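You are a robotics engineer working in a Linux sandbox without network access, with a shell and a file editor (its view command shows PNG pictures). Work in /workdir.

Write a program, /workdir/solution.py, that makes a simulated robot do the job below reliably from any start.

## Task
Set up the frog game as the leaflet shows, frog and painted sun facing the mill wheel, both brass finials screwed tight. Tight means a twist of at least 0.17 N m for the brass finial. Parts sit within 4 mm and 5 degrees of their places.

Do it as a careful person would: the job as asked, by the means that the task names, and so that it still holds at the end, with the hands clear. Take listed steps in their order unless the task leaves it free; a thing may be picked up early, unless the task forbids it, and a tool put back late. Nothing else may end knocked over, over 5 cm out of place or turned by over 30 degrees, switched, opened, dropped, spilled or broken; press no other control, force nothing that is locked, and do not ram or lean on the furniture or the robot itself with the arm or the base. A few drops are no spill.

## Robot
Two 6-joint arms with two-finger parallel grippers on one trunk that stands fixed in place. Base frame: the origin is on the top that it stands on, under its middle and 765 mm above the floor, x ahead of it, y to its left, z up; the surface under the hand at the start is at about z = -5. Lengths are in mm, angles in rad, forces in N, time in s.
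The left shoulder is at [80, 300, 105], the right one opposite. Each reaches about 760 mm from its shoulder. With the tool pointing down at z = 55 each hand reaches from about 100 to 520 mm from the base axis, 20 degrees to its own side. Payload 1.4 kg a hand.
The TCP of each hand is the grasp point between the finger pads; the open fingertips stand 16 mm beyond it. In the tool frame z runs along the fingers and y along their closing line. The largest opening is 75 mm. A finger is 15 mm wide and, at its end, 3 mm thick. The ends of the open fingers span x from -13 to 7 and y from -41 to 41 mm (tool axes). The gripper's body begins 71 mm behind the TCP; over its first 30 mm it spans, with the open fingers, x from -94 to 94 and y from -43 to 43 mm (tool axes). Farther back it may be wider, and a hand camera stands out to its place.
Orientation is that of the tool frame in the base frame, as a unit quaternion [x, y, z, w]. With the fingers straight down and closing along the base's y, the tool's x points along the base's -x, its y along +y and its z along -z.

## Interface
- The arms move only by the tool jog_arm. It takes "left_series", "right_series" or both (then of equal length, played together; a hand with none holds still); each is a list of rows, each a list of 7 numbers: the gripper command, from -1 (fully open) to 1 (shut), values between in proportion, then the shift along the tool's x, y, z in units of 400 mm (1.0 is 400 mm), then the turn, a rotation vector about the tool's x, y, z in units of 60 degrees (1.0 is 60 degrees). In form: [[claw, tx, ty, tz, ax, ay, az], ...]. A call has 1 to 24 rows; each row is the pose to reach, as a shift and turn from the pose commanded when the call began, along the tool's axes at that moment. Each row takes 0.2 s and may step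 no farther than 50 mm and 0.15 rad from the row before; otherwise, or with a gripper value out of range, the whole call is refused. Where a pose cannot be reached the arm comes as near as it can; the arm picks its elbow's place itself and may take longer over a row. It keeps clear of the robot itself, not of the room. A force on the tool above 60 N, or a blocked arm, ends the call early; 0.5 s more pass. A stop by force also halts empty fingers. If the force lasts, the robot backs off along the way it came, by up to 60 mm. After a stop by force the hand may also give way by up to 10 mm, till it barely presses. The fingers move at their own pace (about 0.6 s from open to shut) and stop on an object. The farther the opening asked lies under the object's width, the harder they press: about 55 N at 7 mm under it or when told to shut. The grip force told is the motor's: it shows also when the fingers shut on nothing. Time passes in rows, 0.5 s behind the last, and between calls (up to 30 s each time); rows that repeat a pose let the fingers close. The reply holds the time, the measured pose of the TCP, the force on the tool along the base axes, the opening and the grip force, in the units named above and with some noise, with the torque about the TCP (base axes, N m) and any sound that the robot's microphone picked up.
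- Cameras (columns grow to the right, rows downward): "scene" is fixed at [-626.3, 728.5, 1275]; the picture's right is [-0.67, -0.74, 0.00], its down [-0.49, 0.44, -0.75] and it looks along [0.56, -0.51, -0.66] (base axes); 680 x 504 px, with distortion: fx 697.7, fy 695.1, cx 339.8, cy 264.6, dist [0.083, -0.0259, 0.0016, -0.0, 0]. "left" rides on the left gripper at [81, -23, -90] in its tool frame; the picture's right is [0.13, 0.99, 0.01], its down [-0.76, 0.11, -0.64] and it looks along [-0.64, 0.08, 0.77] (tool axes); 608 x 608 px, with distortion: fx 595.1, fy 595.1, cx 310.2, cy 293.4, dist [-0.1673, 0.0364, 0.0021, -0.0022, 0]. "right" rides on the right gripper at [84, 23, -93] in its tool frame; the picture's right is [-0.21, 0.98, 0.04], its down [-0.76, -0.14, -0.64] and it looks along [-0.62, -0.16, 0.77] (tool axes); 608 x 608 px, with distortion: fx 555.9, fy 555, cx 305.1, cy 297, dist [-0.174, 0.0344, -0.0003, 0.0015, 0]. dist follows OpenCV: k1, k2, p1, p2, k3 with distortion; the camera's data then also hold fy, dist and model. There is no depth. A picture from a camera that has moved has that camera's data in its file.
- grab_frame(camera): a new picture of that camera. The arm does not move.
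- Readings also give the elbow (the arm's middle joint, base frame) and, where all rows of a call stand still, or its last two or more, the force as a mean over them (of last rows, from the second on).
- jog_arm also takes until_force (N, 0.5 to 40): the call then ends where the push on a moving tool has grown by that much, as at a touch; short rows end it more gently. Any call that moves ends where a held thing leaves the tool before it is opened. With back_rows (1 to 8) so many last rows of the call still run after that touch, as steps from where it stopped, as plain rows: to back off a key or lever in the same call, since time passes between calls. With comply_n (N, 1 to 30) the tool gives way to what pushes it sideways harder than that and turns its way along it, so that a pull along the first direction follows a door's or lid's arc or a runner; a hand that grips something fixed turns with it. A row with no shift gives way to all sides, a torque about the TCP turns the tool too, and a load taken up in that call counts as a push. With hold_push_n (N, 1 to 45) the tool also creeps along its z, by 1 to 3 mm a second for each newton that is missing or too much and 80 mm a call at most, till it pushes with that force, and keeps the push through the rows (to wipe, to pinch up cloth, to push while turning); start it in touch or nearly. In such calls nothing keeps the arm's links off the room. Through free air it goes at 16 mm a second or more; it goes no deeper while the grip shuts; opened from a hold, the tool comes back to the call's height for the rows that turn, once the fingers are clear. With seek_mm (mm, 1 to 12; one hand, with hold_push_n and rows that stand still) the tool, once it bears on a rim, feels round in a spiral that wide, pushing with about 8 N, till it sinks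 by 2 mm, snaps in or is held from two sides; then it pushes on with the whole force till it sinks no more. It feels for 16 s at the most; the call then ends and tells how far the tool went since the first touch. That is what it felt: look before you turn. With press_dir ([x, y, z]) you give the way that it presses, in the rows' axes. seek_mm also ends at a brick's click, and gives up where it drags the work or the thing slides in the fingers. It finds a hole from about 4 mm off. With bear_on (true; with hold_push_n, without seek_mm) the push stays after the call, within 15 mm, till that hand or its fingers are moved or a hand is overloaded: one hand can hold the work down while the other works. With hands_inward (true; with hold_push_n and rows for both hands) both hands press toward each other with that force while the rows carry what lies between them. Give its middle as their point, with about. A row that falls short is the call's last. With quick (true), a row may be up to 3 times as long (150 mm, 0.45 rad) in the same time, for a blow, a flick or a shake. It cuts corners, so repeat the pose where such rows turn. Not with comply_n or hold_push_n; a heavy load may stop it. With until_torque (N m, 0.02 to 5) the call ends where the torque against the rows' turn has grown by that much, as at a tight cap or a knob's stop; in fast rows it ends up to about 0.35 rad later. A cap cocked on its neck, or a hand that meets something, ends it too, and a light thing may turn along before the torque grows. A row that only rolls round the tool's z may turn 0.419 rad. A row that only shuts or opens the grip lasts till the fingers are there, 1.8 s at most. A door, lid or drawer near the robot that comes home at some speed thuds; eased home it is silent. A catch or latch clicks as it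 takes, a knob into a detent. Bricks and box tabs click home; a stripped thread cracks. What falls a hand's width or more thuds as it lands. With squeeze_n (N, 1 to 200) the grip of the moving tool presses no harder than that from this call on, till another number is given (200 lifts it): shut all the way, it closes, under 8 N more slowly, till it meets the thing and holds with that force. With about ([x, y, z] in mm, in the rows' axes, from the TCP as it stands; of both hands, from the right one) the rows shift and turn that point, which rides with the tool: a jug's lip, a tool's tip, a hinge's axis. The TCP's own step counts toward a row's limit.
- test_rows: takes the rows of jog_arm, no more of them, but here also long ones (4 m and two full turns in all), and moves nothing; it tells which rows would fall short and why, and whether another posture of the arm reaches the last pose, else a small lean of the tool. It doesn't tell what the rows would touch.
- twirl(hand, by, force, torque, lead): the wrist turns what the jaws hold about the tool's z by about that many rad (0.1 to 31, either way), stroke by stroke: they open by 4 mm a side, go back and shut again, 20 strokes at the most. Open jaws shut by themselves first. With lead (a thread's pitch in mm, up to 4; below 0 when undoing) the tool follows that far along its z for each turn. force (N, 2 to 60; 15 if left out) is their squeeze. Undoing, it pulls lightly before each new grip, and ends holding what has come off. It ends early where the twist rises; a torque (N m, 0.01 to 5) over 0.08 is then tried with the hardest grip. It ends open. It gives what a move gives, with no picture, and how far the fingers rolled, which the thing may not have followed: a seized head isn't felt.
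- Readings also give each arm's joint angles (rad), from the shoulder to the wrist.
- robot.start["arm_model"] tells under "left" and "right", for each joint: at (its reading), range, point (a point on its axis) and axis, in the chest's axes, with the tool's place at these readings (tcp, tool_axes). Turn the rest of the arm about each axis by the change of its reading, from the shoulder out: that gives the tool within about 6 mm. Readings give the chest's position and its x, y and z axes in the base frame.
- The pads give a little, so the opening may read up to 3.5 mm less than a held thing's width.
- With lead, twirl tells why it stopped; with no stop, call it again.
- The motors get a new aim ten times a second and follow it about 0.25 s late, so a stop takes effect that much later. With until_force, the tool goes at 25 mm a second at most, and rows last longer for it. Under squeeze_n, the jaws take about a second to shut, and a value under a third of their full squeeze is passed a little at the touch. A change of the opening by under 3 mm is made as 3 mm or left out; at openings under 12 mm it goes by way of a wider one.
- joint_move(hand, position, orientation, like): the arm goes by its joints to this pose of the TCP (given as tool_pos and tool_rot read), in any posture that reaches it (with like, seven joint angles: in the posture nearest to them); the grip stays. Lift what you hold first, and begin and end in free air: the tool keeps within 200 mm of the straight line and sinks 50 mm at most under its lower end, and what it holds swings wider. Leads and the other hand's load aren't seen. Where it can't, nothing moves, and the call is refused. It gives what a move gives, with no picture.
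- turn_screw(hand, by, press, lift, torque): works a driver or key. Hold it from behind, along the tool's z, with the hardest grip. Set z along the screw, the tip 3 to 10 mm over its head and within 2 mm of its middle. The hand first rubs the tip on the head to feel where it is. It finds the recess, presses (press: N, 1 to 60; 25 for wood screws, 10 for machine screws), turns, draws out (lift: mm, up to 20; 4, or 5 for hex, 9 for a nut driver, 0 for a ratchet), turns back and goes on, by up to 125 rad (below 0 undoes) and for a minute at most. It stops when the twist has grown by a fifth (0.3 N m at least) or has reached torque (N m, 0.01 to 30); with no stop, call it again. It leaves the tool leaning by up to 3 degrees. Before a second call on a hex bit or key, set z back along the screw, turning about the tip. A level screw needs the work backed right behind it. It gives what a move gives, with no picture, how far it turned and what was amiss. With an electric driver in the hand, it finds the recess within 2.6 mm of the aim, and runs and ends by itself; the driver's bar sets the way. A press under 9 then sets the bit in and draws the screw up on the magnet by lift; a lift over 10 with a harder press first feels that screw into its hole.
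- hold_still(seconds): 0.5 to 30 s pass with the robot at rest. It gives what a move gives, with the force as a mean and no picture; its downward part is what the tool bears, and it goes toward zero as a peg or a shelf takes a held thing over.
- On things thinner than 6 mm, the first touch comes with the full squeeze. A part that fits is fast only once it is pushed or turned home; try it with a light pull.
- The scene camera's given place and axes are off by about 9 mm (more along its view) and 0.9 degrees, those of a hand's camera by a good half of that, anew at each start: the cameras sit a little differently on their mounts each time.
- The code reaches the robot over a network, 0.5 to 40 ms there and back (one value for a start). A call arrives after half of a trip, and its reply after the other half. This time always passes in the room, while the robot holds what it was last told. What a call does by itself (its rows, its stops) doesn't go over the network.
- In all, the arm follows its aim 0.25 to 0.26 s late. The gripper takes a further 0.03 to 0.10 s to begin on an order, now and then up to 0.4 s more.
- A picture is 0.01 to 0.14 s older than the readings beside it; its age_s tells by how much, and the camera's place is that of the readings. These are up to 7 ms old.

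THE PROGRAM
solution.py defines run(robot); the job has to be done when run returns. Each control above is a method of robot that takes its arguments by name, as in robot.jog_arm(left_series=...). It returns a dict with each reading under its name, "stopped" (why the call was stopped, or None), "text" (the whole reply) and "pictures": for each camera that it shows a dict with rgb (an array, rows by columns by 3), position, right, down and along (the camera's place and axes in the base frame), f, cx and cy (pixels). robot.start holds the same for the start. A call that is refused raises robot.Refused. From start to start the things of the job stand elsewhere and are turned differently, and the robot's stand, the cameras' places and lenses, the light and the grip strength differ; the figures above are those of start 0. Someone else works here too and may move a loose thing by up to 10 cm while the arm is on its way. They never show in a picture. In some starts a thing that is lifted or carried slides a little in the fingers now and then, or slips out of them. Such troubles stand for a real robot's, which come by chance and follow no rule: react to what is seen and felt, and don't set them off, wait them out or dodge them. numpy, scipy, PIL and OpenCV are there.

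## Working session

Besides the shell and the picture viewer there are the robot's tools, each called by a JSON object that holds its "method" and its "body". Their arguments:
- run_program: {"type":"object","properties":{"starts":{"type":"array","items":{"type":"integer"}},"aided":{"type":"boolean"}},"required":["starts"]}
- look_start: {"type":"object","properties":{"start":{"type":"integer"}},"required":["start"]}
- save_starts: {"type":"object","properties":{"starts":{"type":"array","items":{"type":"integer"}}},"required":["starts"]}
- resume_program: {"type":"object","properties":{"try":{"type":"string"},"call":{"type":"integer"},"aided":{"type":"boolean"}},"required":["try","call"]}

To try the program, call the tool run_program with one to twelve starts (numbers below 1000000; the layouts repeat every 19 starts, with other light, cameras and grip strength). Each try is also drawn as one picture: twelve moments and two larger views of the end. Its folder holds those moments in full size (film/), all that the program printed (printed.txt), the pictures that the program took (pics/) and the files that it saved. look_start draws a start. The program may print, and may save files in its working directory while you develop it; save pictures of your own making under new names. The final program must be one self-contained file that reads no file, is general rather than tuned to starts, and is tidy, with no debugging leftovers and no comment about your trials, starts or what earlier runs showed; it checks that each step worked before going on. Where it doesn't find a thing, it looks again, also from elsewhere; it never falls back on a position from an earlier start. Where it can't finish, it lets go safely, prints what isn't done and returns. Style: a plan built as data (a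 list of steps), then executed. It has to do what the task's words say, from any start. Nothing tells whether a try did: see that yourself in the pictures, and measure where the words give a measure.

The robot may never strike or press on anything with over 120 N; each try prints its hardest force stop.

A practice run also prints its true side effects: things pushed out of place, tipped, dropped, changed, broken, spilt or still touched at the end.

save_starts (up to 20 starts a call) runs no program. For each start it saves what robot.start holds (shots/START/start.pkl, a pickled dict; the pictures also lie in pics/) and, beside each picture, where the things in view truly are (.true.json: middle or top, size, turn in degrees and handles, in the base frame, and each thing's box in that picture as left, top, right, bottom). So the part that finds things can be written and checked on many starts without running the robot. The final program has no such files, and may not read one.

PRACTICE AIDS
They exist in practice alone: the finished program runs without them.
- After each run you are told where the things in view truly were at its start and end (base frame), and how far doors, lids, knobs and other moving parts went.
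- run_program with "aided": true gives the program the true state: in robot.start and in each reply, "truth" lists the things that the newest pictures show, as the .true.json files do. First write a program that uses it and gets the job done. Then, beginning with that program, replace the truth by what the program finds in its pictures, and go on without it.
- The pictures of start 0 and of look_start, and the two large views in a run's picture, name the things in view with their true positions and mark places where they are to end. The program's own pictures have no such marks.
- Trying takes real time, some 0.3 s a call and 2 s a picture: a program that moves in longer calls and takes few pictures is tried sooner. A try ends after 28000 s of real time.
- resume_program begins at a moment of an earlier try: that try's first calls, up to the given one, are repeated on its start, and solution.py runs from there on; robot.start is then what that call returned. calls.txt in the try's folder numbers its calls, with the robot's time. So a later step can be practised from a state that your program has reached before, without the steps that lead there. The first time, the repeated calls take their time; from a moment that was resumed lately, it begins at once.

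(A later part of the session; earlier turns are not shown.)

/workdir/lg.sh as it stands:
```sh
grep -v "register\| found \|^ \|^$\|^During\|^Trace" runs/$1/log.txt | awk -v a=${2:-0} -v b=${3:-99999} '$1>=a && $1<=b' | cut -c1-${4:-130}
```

```bash
cd /workdir; cat src/c_parts.py; cat lib.py t8.py t60.py; ls runs/050_start61 | head -30
```

```text
# ---------------------------------------------------------------- the gripper

OPEN_WIDTH = 75.0
PAD = 8.0
FINGER = np.array([(14.5, 4, -5, 0, 2.1), (2, 6.6, -15.8, 0, 5), (-13, 6.3, -29.7, 0.8, 7.8),
                   (-71, 7, -82, 4.2, 32)])


@functools.cache
def gripper_solid(width):
    levels = [block((front, rear), (width / 2 + inner, width / 2 + outer), (z,))
              for z, front, rear, inner, outer in FINGER]
    fingers = [piece for pair in zip(levels, levels[1:]) for piece in mirrored(np.vstack(pair), Y)]
    return Solid(fingers + [block((-94, 7), (-68, 68), (-100, -68))], 4)


@functools.cache
def gripper_balls(width):
    """Balls (x, y, z, radius) that fill the gripper."""
    balls = []
    for z in (14, 9, 4, -2, -10, -20, -32, -46, -62):
        front, rear, inner, outer = (np.interp(-z, -FINGER[:, 0], FINGER[:, k]) for k in range(1, 5))
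        r = max((outer - inner) / 2, 1.5)
        for x in np.linspace(front - r, rear + r, int((front - rear) / max(2.4 * r, 6)) + 1):
            balls += [(x, side * (width / 2 + inner + r), z, r) for side in (-1, 1)]
    balls += [(-88, side * (width / 2 + 16), -62, 13) for side in (-1, 1)]
    balls += [(x, y, -86, 18) for x in (-76, -44, -11) for y in (-50, -17, 17, 50)]
    return np.array(balls + [(-44, 0, z, 33) for z in (-115, -145, -170)])


# ---------------------------------------------------------------- the parts

def pinches(points, axis, width, ahead, tilts, cost=0.0):
    """Grips (tool pose, width, cost) that close along `axis` with the pads at the points.

    The tool points along `ahead`, tilted about the axis.
    """
    grips = []
    for point, tilt, side in itertools.product(points, tilts, (-1, 1)):
        z = apply(turn(axis, tilt * DEG), ahead)
        rot = np.c_[np.cross(side * axis, z), side * axis, z]
        grips.append((frame(rot, point - PAD * z), width, cost + abs(tilt) / 90))
    return grips


def end_to_end(low, high):
    """Grips by both ends, for a part that lies where there is no room beside it."""
    return [(spin @ tool, width, cost) for spin in turns(Z, 24)
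            for tool, width, cost in pinches([(-2, 0, (low + high) / 2)], Z, high - low, X, [0], 1.5)]


def turns(axis, count):
    return [turn(axis, 2 * np.pi * k / count) for k in range(count)]


class Kind:
    """A kind of part, in a frame in which it stands upright on its seat at z = 0.

    `groups` are lists of convex pieces, and each group gets one box for keeping clear of it.
    `twins` are the turns that leave it alike, `downs` the ways in which it may lie, `leans` those in
    which it may lean on something, and `depth` is how far it goes into its seat.  `tint` gives
    its green and blue as shares of its red, and how far they may be off.
    """

    def __init__(self, name, groups, grips=(), twins=(np.eye(4),), downs=(-Z,), depth=0.0, step=2.0, leans=(),
                 tint=(1, 1, 9)):
        self.name, self.twins, self.depth, self.tint = name, twins, depth, tint
        self.stable, self.rise = len(downs), min(depth, 28) + 10
        self.solid = Solid([piece for group in groups for piece in group], step)
        self.small = self.solid.radius < 80
        self.bounds = np.array([(np.vstack(g).min(0), np.vstack(g).max(0)) for g in groups])
        hull = ConvexHull(self.solid.corners)
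        self.rests = []
        for down in [hull.equations[(hull.equations[:, :3] @ down).argmax(), :3] for down in downs] + list(leans):
            level = frame(Rotation.align_vectors([-Z], [down])[0].as_matrix())
            self.rests.append(shift(*-apply(level, self.solid.middle)[:2], (self.solid.corners @ unit(down)).max()) @ level)
        self.core = np.vstack([(piece + piece.mean(0)) / 2 for piece in self.solid.pieces])
        grips = [g for g in grips if self.admits(g[0], g[1] + 6)]
        self.grips, self.widths, self.costs = (np.array([g[k] for g in grips]) for k in range(3))
        spots = self.solid.points[np.unique((self.solid.points // (3 * step)), axis=0, return_index=True)[1]]
        self.balls = np.c_[spots, np.zeros(len(spots))]

    def admits(self, tool, width):
        """Whether the gripper, this far open, can come to a pose along its fingers."""
        balls = gripper_balls(width)
        centres = apply(tool, balls[:, :3] - block([0], [0], (0, 8, 18, 30))[:, None])
        near = np.linalg.norm(centres - self.solid.middle, axis=2) < self.solid.radius + balls[:, 3]
        return (self.solid.distance(centres[near]) > balls[near.nonzero()[1], 3] - 0.5).all()


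def frog_kind():
    body = [egg((2.8, 0, 22.3), (24.2, 16.9, 13.9), 0.44), *mirrored(egg((12, 15.7, 13.6), (15.1, 6.7, 12), -0.1), Y),
            *mirrored(egg((-18.9, 14.7, 11.5), (7, 6.3, 2.7)), Y)]
    head = [egg((-12.8, 0, 41.4), (17.5, 16.2, 5.9), 0.59), egg((-16.5, 0, 27), (17, 16.2, 3.5), -0.1),
            *mirrored(egg((-8.8, 9, 47.2), (4.1,) * 3), Y)]
    tilts, steep = range(-60, 61, 10), [*range(-160, -60, 10), *range(70, 161, 10)]
    grips = (pinches([(x, 0, z) for x in (-4, 2) for z in (7, 10)], Y, 44, -Z, tilts) + pinches([5 * Z], Y, 44, -Z, steep)
             + pinches([(-14, 0, 5)], Y, 44, X, range(-30, 31, 5), 1.0)
             + pinches([7 * Z, 10 * Z], X, 55, -Z, tilts, 0.6) + pinches([5 * Z], X, 55, -Z, steep, 0.6))
    return Kind("frog", [[tiers((27.6, 22.6, 0), (27.6, 22.6, 8.9))], body, head,
                         [tiers((11.7, 7.7, 0), (11.7, 7.7, -12), (10.2, 6.2, -14))]], grips,
                downs=[-Z, *mirrored(unit(0.7 * X - Z), X), *mirrored(unit(0.8 * Y - Z), Y),
                       *mirrored(unit(Y + 0.2 * Z), Y), *mirrored(unit(0.54 * Y + 0.23 * Z - X), Y), unit(X + 1.1 * Z), -X],
                depth=14, tint=(0.69, 0.2, 0.16))


def fork_kind():
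    prong = slab([(2.7, 23), (8, 23), (8, 36), (4.9, 36), (2.7, 31.7)], -5.8, 5.8)
    points, tilts = [(0, 0, z) for z in (14, 20)], range(-70, 71, 10)
    return Kind("fork", [[tiers((8, 5.8, 0), (8, 5.8, 23)), *mirrored(prong, X)],
                         [tiers((4.8, 3.8, 0), (4.8, 3.8, -12), (3.8, 2.8, -14))]],
                pinches(points, Y, 12, -Z, tilts) + pinches(points, X, 16, -Z, tilts) + end_to_end(-14, 36),
                turns(Z, 2), [-Z, unit(X - 0.05 * Z), unit(Y - 0.05 * Z)], 14, 1.5,
                [side + up * Z for side in (X, Y) for up in (-3, -0.4, 0.3)], (0.6, 0.1, 0.17))


def wheel_kind():
    discs = [apply(turn(X, np.pi / 2), d) for d in mirrored(lathe((16, 16), (16, 18)), Z)]
    axle = apply(turn(X, np.pi / 2), lathe((1.9, -35), (1.9, 35), sides=8))
    grips = (pinches([(0, 0, -4)], X, 31, -Z, range(-40, 41, 10))
             + pinches([(0, 0, 12)], Y, 36, -Z, [0], 1.0))
    grips = [(spin @ tool, width, cost) for spin in turns(Y, 18) for tool, width, cost in grips]
    return Kind("wheel", [discs + [apply(turn(X, np.pi / 2), lathe((14.5, -16), (14.5, 16)))], [axle]], grips,
                turns(Y, 18), depth=13, leans=[0.2 * Y - Z], tint=(0.34, 0.22, 0.18))


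def bridge_kind():
    ring = [[(r * np.cos(a), 8 + r * np.sin(a)) for r in (20.2, 29)] for a in np.linspace(0, np.pi, 13)]
    arch = [slab(a + b, -7.9, 7.9) for a, b in zip(ring, ring[1:])]
    legs = mirrored(block((20.2, 29), (-7.9, 7.9), (0, 8)), X)
    pins = mirrored(lathe((2.9, 0), (2.9, -9.7), (1.7, -12), sides=10) + 24 * X, X)
    tilts = range(-130, 131, 10)
    grips = (pinches([(0, 0, 31)], Y, 16, -Z, range(-60, 61, 10))
             + pinches([(0, y, z) for y in (-2, 0, 2) for z in (7, 10)], X, 58, -Z, tilts, 0.2))
    for a in np.arange(15, 166, 25) * DEG:
        out = np.array([np.cos(a), 0, np.sin(a)])
        for side in (-1, 1):
            grips += pinches([8 * Z + 24.5 * out - 1.5 * side * Y], out, 11, side * Y, range(-40, 41, 10), 0.8)
    return Kind("bridge", [arch[:3] + legs[:1], arch[3:9], arch[9:] + legs[1:], pins[:1], pins[1:]], grips,
                turns(Z, 2), [Y, -Z], 12, leans=[Y - 0.45 * Z, Y + 0.3 * Z, *mirrored(Y + 0.3 * X, X)],
                tint=(0.86, 0.75, 0.33))


POST_HEIGHT, STUD = 100.0, 9.0


def post_kind():
    pillar = np.vstack([block((3.3, 13), (3.3, 13), (0, POST_HEIGHT - 4)), block((4.8, 11.7), (4.8, 11.7), (POST_HEIGHT,))])
    body = [tiers((7.1, 7.1, 0), (7.1, 7.1, POST_HEIGHT)), *[apply(t, pillar) for t in turns(Z, 4)]]
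    grips = [(t @ tool, width, cost) for t in turns(Z, 2)[:1] + turns(Z, 4)[1:2]
             for tool, width, cost in pinches([(0, 0, z) for z in (72, 84)], Y, 26, -Z, range(-70, 71, 10))
             + pinches([(0, 0, z) for z in (15, 50, 85)], Y, 26, -Z, [s * a for s in (-1, 1) for a in (60, 90, 120)], 1.5)]
    return Kind("post", [body, [lathe((2.8, POST_HEIGHT), (2.8, POST_HEIGHT + STUD), sides=10)],
                         [tiers((7.7, 7.7, 0), (7.7, 7.7, -25), (6, 6, -28))]], grips, turns(Z, 4), [-Z, Y], 28, 4,
                tint=(0.64, 0.32, 0.2))


SUN, PANEL_GRIP = 66.0 * Z, 112.0


def panel_kind():
    a = np.linspace(0, np.pi, 17)
    arch = slab(np.c_[90 * np.cos(a), 95 + 30 * np.sin(a)], -3, 3)
    return Kind("panel", [[block((-117.3, 117.3), (-3, 3), (0, 95))], [arch]],
                pinches([PANEL_GRIP * Z], Y, 6, -Z, range(-60, 61, 5)), depth=POST_HEIGHT, step=6)


def fence_kind():
    outline = [(-29.6, 0), (132.3, 0), (132.3, 95), (105.3, 95), (-29.6, 39.5)]
    points = [(x, 0, 39.5 + 0.411 * (x + 29.6) - 15) for x in (35, 50, 65, 80, 95)]
    return Kind("fence", [[slab(outline, -3, 3)], [tiers((15.3, 3, 0), (15.3, 3, -9.5), (13.8, 1.8, -12))]],
                [g for p in points for g in pinches([p], Y, 6, -Z, range(-70, 71, 10), abs(p[0] - 62) / 60)],
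                depth=POST_HEIGHT, step=5)


def finial_kind():
    knob = lathe((12.4, 14), (12.4, 26.5), (10.8, 29.2), (6.2, 31.2), (0.5, 32))
    grips = [(t @ tool, width, cost) for t in turns(Z, 36)[:18]
             for tool, width, cost in pinches([(0, 0, 21)], Y, 25, -Z, [-46, -43, 43, 46, *range(-130, 131, 10)])]
    return Kind("finial", [[lathe((15, 0), (15, 3)), lathe((7.5, 3), (7.5, 14), sides=16), knob]], grips + end_to_end(0, 32),
                turns(Z, 36), [-Z, unit(X + 0.1 * Z)], STUD, leans=[0.35 * X - Z], tint=(0.7, 0.18, 0.17))


def board_kind(name, holders):
    """A board with holders (x, y, half length, half width, height) on it."""
    return Kind(name, [[block((-165, 165), (-125, 125), (-8, 0))]]
                + [[block((x - a, x + a), (y - b, y + b), (0, h))] for x, y, a, b, h in holders], step=4)


def leaflet_kind():
    kind = Kind("leaflet", [[block((0, 3), (-210, 210), (0, 300))]], step=12)
    kind.rests = [shift(-73, 0, 1) @ turn(Y, 29 * DEG)]
    return kind


KINDS = {kind.name: kind for kind in (
    frog_kind(), fork_kind(), wheel_kind(), bridge_kind(), post_kind(), panel_kind(), fence_kind(), finial_kind(),
    Kind("cabinet", [[tiers((*CABINET_HALF, -CABINET_HEIGHT), (*CABINET_HALF, 0))]], step=10), leaflet_kind(),
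    board_kind("board", [(-100, 60, 26, 22, 15.5), (-110, -60, 11, 32, 13.5), (-40, -60, 11, 32, 13.5),
                         (10, 90, 12, 12, 15.5), (10, 30, 12, 12, 15.5), (50, -33, 12, 4, 24.5), (50, -87, 12, 4, 24.5)]),
    board_kind("rack", [(-70, -90, 18, 18, 30), (70, -90, 18, 18, 30)]))}
FORK_HOLDERS = np.array([(10, 90, 15.5), (10, 30, 15.5)])
RACK_PLACES = [("post", shift(-70, -90, 30)), ("post", shift(70, -90, 30)), ("fence", shift(-51.5, -30, 15)),
               ("fence", shift(-51.5, 30, 15)), ("panel", shift(0, 90, 7))]
LADEN_RACK = Kind("rack", [KINDS["rack"].solid.pieces] + [[apply(place, piece) for piece in KINDS[name].solid.pieces]
                                                          for name, place in RACK_PLACES], step=8)
import glob
exec(''.join(open(f).read() for f in sorted(glob.glob('/workdir/src/[a-x]_*.py')))+open('/workdir/dev.py').read())
class Fake:
    def __init__(s,n): s.start=pickle.load(open(f'/workdir/shots/{n}/start.pkl','rb'))
def survey_of(s):
    w=Worker(Fake(s)); load_state(w,f'/workdir/sv/n{s}.pkl'); V,_=undump(f'/workdir/sv/{s}.pkl'); R=w.right
    for v in V: v.arm=R; v.pose=R.forward(R.true_joints(v.joints,v.lash))@R.mount; v.screens=[(gripper_solid(round(v.width)),v.pose@inv(R.mount),1.0)]
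    T={}
    for n,L in pickle.load(open(f'/workdir/sv/t{s}.pkl','rb')):
        for t in L:
            k='rack' if t['name']=='fence board' else t['name'].split()[-1]
            if all(np.linalg.norm(np.subtract(x['centre'],t['centre']))>6 for x in T.setdefault(k,[])): T[k].append(t)
    c=T['cabinet'][0]; W=w.cabinet.pose@inv(shift(*c['centre'][:2],c['foot_top_z'][1])@turn(Z,(c['yaw']+90)*DEG))
    return w,V,T,W
def upright(v,size):
    up=(inv(v.pose)[:3,:3]@Z)[:2]; k=int(round(np.arctan2(up[0],-up[1])/(np.pi/2)))%4
    return cv2.resize(np.rot90(v.rgb[...,::-1],k).copy(),(size,size),interpolation=cv2.INTER_AREA)
def room_of(s):
    w=Worker(Fake(s)); load_state(w,f'/workdir/sv/d{s}.pkl'); w.room.keep_out(w.cabinet.pose,BEHIND_CABINET)
    for a in w.arms: a.motors=a.motor_joints(a.solve(STAND_BY[a.name])[0],0)
    return w
from lib import *
for s in map(int,sys.argv[1:]):
    w=room_of(s); room=w.room; R=w.right; cab=w.cabinet.pose; out=[]; t0=time.time()
    for st in PLAN:
        name=st.part
        if not [t for t in room.of(name) if t.seat is None]: continue
        th=w.loose(name); K=th.kind; goals=np.array([cab@st.seat@t@g for g in st.way.goals for t in K.twins]); txt=name[:3]+'%d:'%np.linalg.norm(th.middle[:2]-R.base[:2]); hop=0
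        try:
            for hop in range(4):
                m=room.next_move(R,th,goals,st.way.above or [K.rise])
                a=np.arccos(-(th.pose@m.grip)[2,2])/DEG; b=np.arccos(-(m.pose@m.grip)[2,2])/DEG
                txt+='[%d %.0f/%.0f %s%.1f]'%(m.width,a,b,'p%.1f '%m.pick.cost if m.pick.cost else '',m.cost); th.pose=m.pose
                if m.goal is not None: break
            if name in('panel','fence'): txt+='x%.0f g%d'%(apply(m.grip,PAD*Z)[0],m.goal)
            if name=='finial': out.append('n%d'%len(w.strokes(apply(cab,st.seat[:3,3]+KNOB*Z))))
        except Trouble as e: txt+='XX'+('pick' if 'where' in str(e) else 'goal')
        th.pose=cab@st.seat; th.seat=st.seat
        if name in('panel','fence') or 'XX' in txt: out.append(txt)
    print(s,' '.join(out),'%.0fs'%(time.time()-t0))
import resource; print(resource.getrusage(resource.RUSAGE_SELF).ru_maxrss//1000)
from mv import *
import os
def states(t): return sorted(int(f[1:-4]) for f in os.listdir('runs/'+t) if f[0]=='s' and f.endswith('.pkl'))
def bare_of(w,view,placed):
    eye=view.pose[:3,3]
    points, shown = apply(placed, CABINET_EDGES[0]), np.ones(len(CABINET_EDGES[0]), bool)
    things = [(t.kind.solid, t.pose if t.seat is None else placed @ t.seat, 0) for t in w.room.things[1:]]
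    for solid, pose, _ in view.screens + things:
        shown[shown] = ~solid.hides(apply(inv(pose), points[shown]), apply(inv(pose), eye), 1.5)
    return shown
if __name__=='__main__':
  for t in sys.argv[1:]:
    S=states(t); cur=None; lastq=None; tot=0
    for l in open(f'runs/{t}/log.txt'):
        p=l.split()
        if len(p)>5 and p[1]=='register' and p[3]=='False':
            n,ag,sh=int(p[0]),int(p[4]),int(p[5]); tot+=1
            if sh<80 or ag>.7*sh: continue
            V=[v for v in views_of(t,n-8,n) if v.arm.name==p[2]]
            if not V: continue
            v=V[-1]
            if lastq is not None and np.abs(v.joints-lastq).max()<.05: continue
            lastq=v.joints; s=max(x for x in S if x<=n)
            if s!=cur: w=state_of(t,s); cur=s
            cab=w.cabinet.pose; seen=inv(v.pose)@cab; B=bare_of(w,v,cab); t0=time.time()
            fits=[fit_cabinet(v,turn(o,DEG)@seen,(10,6,4,3,2,2),(6,1.2*DEG),B) for o in block((-3,-1.5,0,1.5,3),(-3,-1.5,0,1.5,3),(-2.5,0,2.5))]
            f=max(fits,key=lambda f:f[1]); D=f[0]@inv(seen)
            print(t[-2:],n,p[2],ag,sh,'->',int(f[1]),f[2],'n',sum(g[1]>.95*f[1] for g in fits),D[:3,3].round(0),(rotvec(D)/DEG).round(1),(inv(cab)@v.pose@f[0])[:3,3].round(0),v.joints.round(1),'%.1fs'%(time.time()-t0))
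    print(t,tot)
calls.txt
film
film.png
log.txt
meta.pkl
pics
printed.txt
s147.pkl
s184.pkl
s209.pkl
s227.pkl
s259.pkl
s278.pkl
s410.pkl
s427.pkl
s453.pkl
s529.pkl
solution.py
```

```bash
cd /workdir; cat mv.py; sh lg.sh 050_start61 450 600 150 | head -60; echo; ls runs/050_start71; grep -n "## step" runs/050_start71/log.txt
```

```text
from mfit import *
@functools.cache
def files(t):
    F=sorted(glob.glob(f'/workdir/runs/{t}/pics/*.png'),key=lambda f:int(f.split('/')[-1].split('_')[0])); F=[f for f in F if '/000_' not in f]
    return dict(zip([r[1] for r in records(t) if r[0]=='view'][::-1],F[::-1]))
@functools.cache
def records(t):
    f=open(f'/workdir/runs/{t}/meta.pkl','rb'); out=[]
    while True:
        try: out.append(pickle.load(f))
        except Exception: return out
w0=Worker(Fake(0)); CAMS=dict(left=w0.right.camera_solid,right=w0.left.camera_solid)
def view_of(t,d):
    v=View.__new__(View); v.__dict__.update(d); v.cache={}; v.arm=type('A',(),dict(name=d['hand']))
    v.rgb=cv2.imread(files(t)[d['n']])[...,::-1].copy()
    v.screens=[([gripper_solid(round(d['width'])),gripper_solid(round((d.get('widths') or [30])[0])),CAMS[d['hand']]][k],T,1.0+2*(k>0)) for k,T in enumerate(d['tools'])]; return v
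def views_of(t,a,b): return [view_of(t,r[2]) for r in records(t) if r[0]=='view' and a<=r[1]<=b]
def state_of(t,n):
    w=Worker(Fake(0)); load_state(w,f'/workdir/runs/{t}/s{n}.pkl')
    for a in w.arms: a.motors=a.motor_joints(a.solve(STAND_BY[a.name])[0],0)
    return w
if __name__=='__main__':
    t=sys.argv[1]; size=int(sys.argv[2]); ims=[]; RR=records(t)
    for n in sys.argv[3:]:
        if n[0]=='v': ims+=[upright(v,size) for v in views_of(t,*[int(x) for x in (n[1:].split('-')*2)[:2]])]; continue
        _,_,D,name,pose,slips,score,things=[r for r in RR if r[0]=='fit' and r[1]==int(n)][-1]; S=KINDS[name].solid
        ims+=[draw(view_of(t,d),S,pose,S.radius*1.3+8,size,sl) for d,sl in zip(D,slips)]
    sheet(ims,min(len(ims),1500//size))
453  sits wheel rl 0.63 413 True [0.4 0.6 -1.3] [-0.1 0.3 0.2]
453 ## step 4 bridge
462  examine bridge 0.75 618.90 (0.89 0.01) 1.17
462 TROUBLE no grip brings the bridge to its place
469  examine bridge 0.73 595.13 (0.61 0.00) 1.81
469 TROUBLE no grip brings the bridge to its place
477  examine bridge 0.71 834.17 (0.48 0.00) 3.45
477 TROUBLE no grip brings the bridge to its place
484  examine bridge 0.73 601.97 (0.37 0.00) 1.58
484 TROUBLE no grip brings the bridge to its place
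492  examine bridge 0.72 603.15 (0.16 0.00) 1.59
492 TROUBLE no grip brings the bridge to its place
499  examine bridge 0.72 820.33 (0.76 0.01) 3.10
499 TROUBLE no grip brings the bridge to its place
507  examine bridge 0.73 603.13 (0.85 0.01) 1.53
507 TROUBLE no grip brings the bridge to its place
514  examine bridge 0.73 601.65 (0.31 0.00) 2.07
514 TROUBLE no grip brings the bridge to its place
522  examine bridge 0.72 602.64 (0.36 0.00) 1.21
522 TROUBLE no grip brings the bridge to its place
529  examine bridge 0.73 617.99 (0.23 0.00) 1.99
529 TROUBLE no grip brings the bridge to its place
529 FAILED 4 no grip brings the bridge to its place
529 ## end

calls.txt
film
film.png
log.txt
meta.pkl
pics
printed.txt
s156.pkl
s211.pkl
s266.pkl
s284.pkl
s320.pkl
s338.pkl
s365.pkl
s383.pkl
s412.pkl
s486.pkl
solution.py
70:156 ## step 0 frog
136:266 ## step 1 fork
168:320 ## step 2 fork
190:365 ## step 3 wheel
218:412 ## step 4 bridge
```

```bash
cd /workdir; cat src/g_scout.py
```

```text
# ---------------------------------------------------------------- moving and looking

STAND_BY = {"left": shift(150, 470, 260) @ tool_rot(1.1, 0.7), "right": shift(200, -290, 260) @ tool_rot(0.1, 0.7)}


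class Scout:
    """Moves the arms about the room, and finds out with their cameras where things are."""

    def __init__(self, robot):
        self.robot = robot
        self.right, self.left = self.arms = Arm(robot, "right"), Arm(robot, "left")
        self.room = Room(self.arms)
        self.cabinet = None

    # ------------------------------------------------------------ moving

    def travel(self, arm, joints):
        """Takes an arm to a row of joints.  Where it is stopped, it goes back and tries another way."""
        arm.droop, dead_ends = np.zeros(6), []
        for margin in (18.0, 7.0, 12.0, 5.0):
            path = self.room.route(arm, joints, margin, dead_ends)
            if path is not None:
                arm.follow(path, 30.0 if arm.load else 45.0, 3)
                if not arm.cut_short:
                    return
                dead_ends.append(arm.joints)
                way = np.vstack([np.linspace(a, b, 30) for a, b in zip(path, path[1:])])
                way = way[effort(way, arm.joints).argmin()::-1]
                trace('DEAD END', arm.name, arm.joints, joints)
                arm.follow(way[np.maximum.accumulate(effort(way, way[0])) < 0.5], 30.0)
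        raise Trouble(f"the {arm.name} arm finds no way")

    def travel_to(self, arm, tool):
        joints, room = arm.solve(tool)
        if room < -0.01:
            raise Trouble(f"a place is out of the {arm.name} arm's reach")
        self.travel(arm, joints)

    def visit(self, arm, options, costs):
        """Goes to the cheapest of several rows of joints that the arm finds a way to."""
        for k in np.argsort(costs)[:6]:
            try:
                self.travel(arm, options[k])
                return k
            except Trouble:
                continue
        raise Trouble(f"the {arm.name} arm finds no place to look from")

    def stand_by(self, arm):
        if gap(arm.tool, STAND_BY[arm.name])[0] > 20:
            self.travel_to(arm, STAND_BY[arm.name])

    def draw_in(self, arm):
        """Brings the hand in toward its own shoulder, level, since something may hang over it; then raises it."""
        out = (arm.tool[:3, 3] - arm.base) * [1, 1, 0]
        arm.glide([shift(190 * unit(out) - out + 8 * Z) @ arm.tool], 25.0)
        self.stand_by(arm)

    # ------------------------------------------------------------ pictures

    def picture(self, arm):
        view = arm.picture()
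        view.screens += [(solid, other.tool, 3.0) for other in self.arms if other is not arm
                         for solid in (gripper_solid(round(other.width)), other.camera_solid)]
        keep_view(view)
        return view

    def look(self, arm, point, distance, before=(), skip=(), steep=0.5):
        """Takes a picture of a point, from a side unlike those of the views `before`."""
        options, costs = [], []
        for farther, flatter, cost in ((1, 1, 0), (1.35, 1, 0.4), (1.8, 1, 1), (0.75, 1, 2), (1, 0.6, 2.5)):
            joints, sides, hidden = self.room.vantages(arm, point, distance * farther, skip, steep * flatter)
            cost += 0.3 * effort(joints, arm.joints) + 5 * hidden + 3 * stretch(joints)
            for view in before:
                cost += 3 * np.exp(-(np.linalg.norm(sides - unit(view.pose[:3, 3] - point), axis=1) / 0.7) ** 2)
            options.append(joints)
            costs.append(cost)
        self.visit(arm, np.vstack(options), np.concatenate(costs))
        return self.picture(arm)

    def survey(self, spots, distance, times=3.0):
        """Takes pictures till each of the spots has shown from several sides."""
        arm, room = self.right, self.room
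        spots = room.random.permutation(spots) + 15 * Z
        arm.grip(OPEN_WIDTH)
        options = np.array([q for spot in spots[:45] for q in room.vantages(arm, spot, distance, steep=0.6)[0][::3]])
        if not len(options):
            return []
        eyes, lens = arm.forward(options) @ arm.mount, self.picture(arm)
        sides = eyes[:, None, :3, 3] - spots
        uv = lens.pixels(-sides @ eyes[:, :3, :3])
        shown = lens.inside(uv, 40) & (sample(lens.open_map(), uv) > 0.95)
        shown &= (np.linalg.norm(sides, axis=2) < 1.4 * distance) & (unit(sides)[..., 2] > 0.5)
        sides, fresh, wanted, views = unit(sides), np.ones(shown.shape), np.full(len(spots), times), []
        while len(views) < 20:
            gains = (shown * fresh) @ wanted.clip(0) ** 1.5
            if gains.max() < min(8, len(spots) / 40):
                break
            k = self.visit(arm, options, 0.12 * effort(options, arm.joints) - np.log(gains + 1e-3))
            views.append(self.picture(arm))
            wanted -= shown[k] * fresh[k]
            fresh = np.where(shown[k], np.minimum(fresh, np.linalg.norm(sides - sides[k], axis=2) / 0.5), fresh)
        trace('survey', len(views), len(options), np.histogram(wanted, [-99, 0.5, 1.5, 2.5, 4])[0])
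        return views

    # ------------------------------------------------------------ the cabinet

    def register(self, view, rough=False):
        """Finds the cabinet in a view.  Gives whether it was found."""
        cabinet, eye = self.cabinet.pose, view.pose[:3, 3]
        seen = inv(view.pose) @ cabinet

        def bare(placed):
            points = apply(placed, CABINET_EDGES[0])
            shown = unit(eye - points)[:, 2] > 0.13
            things = [(t.kind.solid, t.pose if t.seat is None else placed @ t.seat, 0) for t in self.room.things[1:]]
            for solid, pose, _ in view.screens + things:
                shown[shown] = ~solid.hides(apply(inv(pose), points[shown]), apply(inv(pose), eye), 1.5)
            return shown

        if rough:
            fits = [fit_cabinet(view, s, (10, 6, 4, 3, 2, 2), (30.0, 0.1), bare(view.pose @ s))
                    for s in guess_cabinet(view, seen) + [seen]]
        else:
            edges, ticks = bare(cabinet), range(-14, 15, 7)
            fits = [fit_cabinet(view, seen, reaches, (2.5, 0.5 * DEG), edges) for reaches in ((14, 9, 5, 3, 2, 2), (5, 3, 2))]
            _, agree, shown = max(fits, key=lambda f: f[1])
            if agree < 0.8 * shown:
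                wider = [fit_cabinet(view, shift(off) @ seen, (10, 6, 4, 3, 2, 2), (8.0, 0.6 * DEG), edges)
                         for off in block(ticks, ticks, [0])]
                fits += [fit for fit in wider if fit[1] > 1.2 * agree]
        seen, agree, shown = max(fits, key=lambda f: f[1])
        trace('    register', view.arm.name, rough, int(agree), shown, (inv(cabinet) @ view.pose @ seen)[:3, 3])
        if agree > (120 if rough else 50) and agree > (0.35 if rough else 0.5) * shown:
            view.on_cabinet = inv(seen)
        return view.on_cabinet is not None

    def find_cabinet(self):
        """Looks over the table, first where the scene camera shows green, till the cabinet's top shows."""
        arm, level = self.right, CABINET_HEIGHT - 5
        hint = green_patch(View(self.robot.start["pictures"]["scene"]), level)
        ahead = [np.array([arm.base[0] + 360, arm.base[1] + aside, level]) for aside in (0, 150, -150, 300)]
        views = []
        for point in ahead if hint is None else [hint, hint] + ahead:
            views.append(self.look(arm, point, min(380, np.linalg.norm((point - arm.base)[:2])), views[-1:]))
            middle = green_patch(views[-1], level)
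            self.cabinet = Thing(KINDS["cabinet"], shift(point if middle is None else middle))
            if self.register(views[-1], rough=True):
                seen = views[-1].pose @ inv(views[-1].on_cabinet)
                self.cabinet.pose = shift(*seen[:2, 3], level) @ turn(Z, heading(seen))
                self.room.things = [self.cabinet]
                return views[-1]
        raise Trouble("the cabinet is not to be seen")

    def views_of_cabinet(self, arm, count):
        """Pictures of the cabinet from postures as unlike each other as can be."""
        middle, views = self.cabinet.pose[:3, 3], []
        options = np.vstack([self.room.vantages(arm, middle + [dx, dy, 0], far, [self.cabinet], 0.42)[0]
                             for dx, dy, far in ((0, 0, 230), (-30, 0, 330), (0, 40 * arm.side, 420))])
        for _ in range(count):
            apart = cdist(options, [v.joints for v in views]).min(1) if views else 0
            self.visit(arm, options, 0.35 * effort(options, arm.joints) + 2 * stretch(options) - apart)
            views.append(self.picture(arm))
            self.register(views[-1], rough=True)
        sight_fingers(arm, views)
        self.stand_by(arm)
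        return views

    def calibrate(self):
        """Finds the cabinet, and learns the arms' errors from many views of it."""
        room = self.room
        for arm in self.arms:
            self.draw_in(arm)
        for _ in range(3):
            room.keep_out(np.eye(4), UNSEEN_TABLE)
            views = [self.find_cabinet()]
            room.keep_out(shift(self.cabinet.pose[:3, 3]), UNSEEN_ROUND_CABINET)
            views += self.views_of_cabinet(self.left, 9) + self.views_of_cabinet(self.right, 14)
            calibrate(self.arms, views, self.cabinet)
            views = [view for view in views if self.register(view, rough=True)]
            misses = calibrate(self.arms, views, self.cabinet)
            room.table = self.cabinet.pose[2, 3] - CABINET_HEIGHT
            trace('calibrated', len(views), np.median(misses), misses.max())
            if max(misses[0], misses[-1], 2 * np.median(misses)) < 3 and len(views) > 14:
                return
        raise Trouble("the views of the cabinet don't agree")

    def watch(self, arm, point, distance, before=(), steep=0.3):
        """Sets a hand to look at a point in the cabinet's frame, such that the cabinet is found in its view."""
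        tried = list(before)
        for farther in (1, 1, 1.3, 1.5):
            view = self.look(arm, apply(self.cabinet.pose, point), distance * farther, tried, [self.cabinet], steep)
            if self.register(view) or self.register(view, rough=True):
                return view
            tried.append(view)
            point = 0.6 * point
        raise Trouble("the cabinet is not to be seen")

    def move_cabinet(self, views, least):
        """Takes the cabinet, with all that is fitted to it, to where the views show it, if that is `least` mm away in all."""
        seen, was = [view.pose @ inv(view.on_cabinet) for view in views], self.cabinet.pose
        doubts = least + 25 * stretch(np.array([view.joints for view in views]))
        trace('  cabinet', *[gap(pose, was) for pose in seen], doubts)
        if any(np.hypot(*np.multiply(gap(pose, was), (1, 150))) < doubt for pose, doubt in zip(seen, doubts)):
            return False
        mean = np.average(seen, 0, doubts ** -2)
        self.cabinet.pose = shift(*mean[:2, 3], was[2, 3]) @ turn(Z, heading(mean))
        trace('CABINET', gap(self.cabinet.pose, was))
        for thing in self.room.things:
            if thing.seat is not None:
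                thing.pose = self.cabinet.pose @ thing.seat
        return True

    def follow_cabinet(self):
        self.stand_by(self.left)
        self.move_cabinet([self.watch(self.right, -30 * X, 330, steep=0.7)], 2.5)

    def anchor(self, view, mark=None):
        """Places a view's camera by the cabinet, or else by a thing on it.  Gives whether either showed."""
        if view.on_cabinet is not None or self.register(view):
            moved = self.cabinet.pose @ view.on_cabinet @ inv(view.pose)
        elif mark:
            fit = fit_solid([view], mark.kind.solid, mark.pose, lying_doubt(mark.kind, mark.pose, 2.5, 0.2),
                            self.room.screens(mark.middle, [mark]), (16, 11, 7, 4, 3, 2, 2), 0.05)
            trace('    mark', view.arm.name, fit.score, fit.shown, fit.pose[:3, 3] - mark.pose[:3, 3])
            if fit.weight < 0.45:
                return False
            moved = mark.pose @ inv(fit.pose)
        else:
            return False
        view.pose = moved @ view.pose
        view.screens[0] = (view.screens[0][0], moved @ view.screens[0][1], 1.0)
        return True

    # ------------------------------------------------------------ the parts

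    def take_stock(self):
        """Finds the things on the table, looking again if one is missing."""
        room, views = self.room, []
        for distance in (380, 330):
            views += self.survey(room.spots(), distance, 2.0)
            if Finder(room, views).find_fixtures():
                break
        unseen = [box for box, name in zip(UNSEEN_ROUND_CABINET[1:], ("rack", "leaflet")) if not room.of(name)]
        room.keep_out(self.cabinet.pose, UNSEEN_ROUND_CABINET[:1] + unseen)
        spots = room.spots(*[arg for board in room.of("board") for arg in (board.middle, 310)])
        for distance, least in ((310, 0.56), (260, 0.5)):
            views += self.survey(spots, distance)
            if Finder(room, views).find_parts(spots, least):
                break
        room.keep_out(self.cabinet.pose, BEHIND_CABINET + unseen)

    def seek(self, name, near):
        """Looks for a part in ever wider circles round a point."""
        self.stand_by(self.left)
        views = []
        for radius, distance, least in ((150, 280, 0.55), (330, 320, 0.52), (np.inf, 300, 0.46)):
            spots = self.room.spots(near, radius)
            views += self.survey(spots, distance)
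            thing = views and Finder(self.room, views).find_part(name, spots, least)
            if thing:
                self.room.haunts = []
                return thing
        raise Trouble(f"a {name} is not to be found")

    def examine(self, thing):
        """Finds a part's exact pose in close views from several sides."""
        kind, views, on_cabinet = thing.kind, [], self.room.level(thing.middle) > self.room.table + 30
        self.stand_by(self.left)
        if on_cabinet:
            place = inv(self.cabinet.pose) @ thing.pose
            self.follow_cabinet()
            thing.pose = self.cabinet.pose @ place
        for _ in range(3):
            views.append(self.look(self.right, thing.middle, 150 + 1.2 * kind.solid.radius, views, [thing]))
            self.right.set_width(OPEN_WIDTH)
        wobbles = [0.2 if on_cabinet and self.anchor(view) else 0.7 for view in views]
        screens, doubt = self.room.screens(thing.middle, [thing]), lying_doubt(kind, thing.pose, 3, 4)
        poses = [about(thing.middle, turn(Z, k * 4 / kind.solid.radius)) @ thing.pose for k in range(-2, 3)]
        fits = [find_solid(views, kind.solid, poses, 8, doubt, screens, wobbles),
                fit_solid(views, kind.solid, thing.pose, doubt, screens, (12, 8, 5, 3, 2, 2), wobbles)]
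        fit = judged(max(fits, key=lambda f: f.weight), kind, views, screens)
        trace(' examine', kind.name, fit.weight, fit.shown, gap(fit.pose, thing.pose), np.abs(fit.slips).max())
        keep_fit(views, kind.name, fit)
        if fit.weight < 0.4 + kind.solid.radius / 900:
            raise Lost(thing, "is not where it was")
        thing.pose = fit.pose
```

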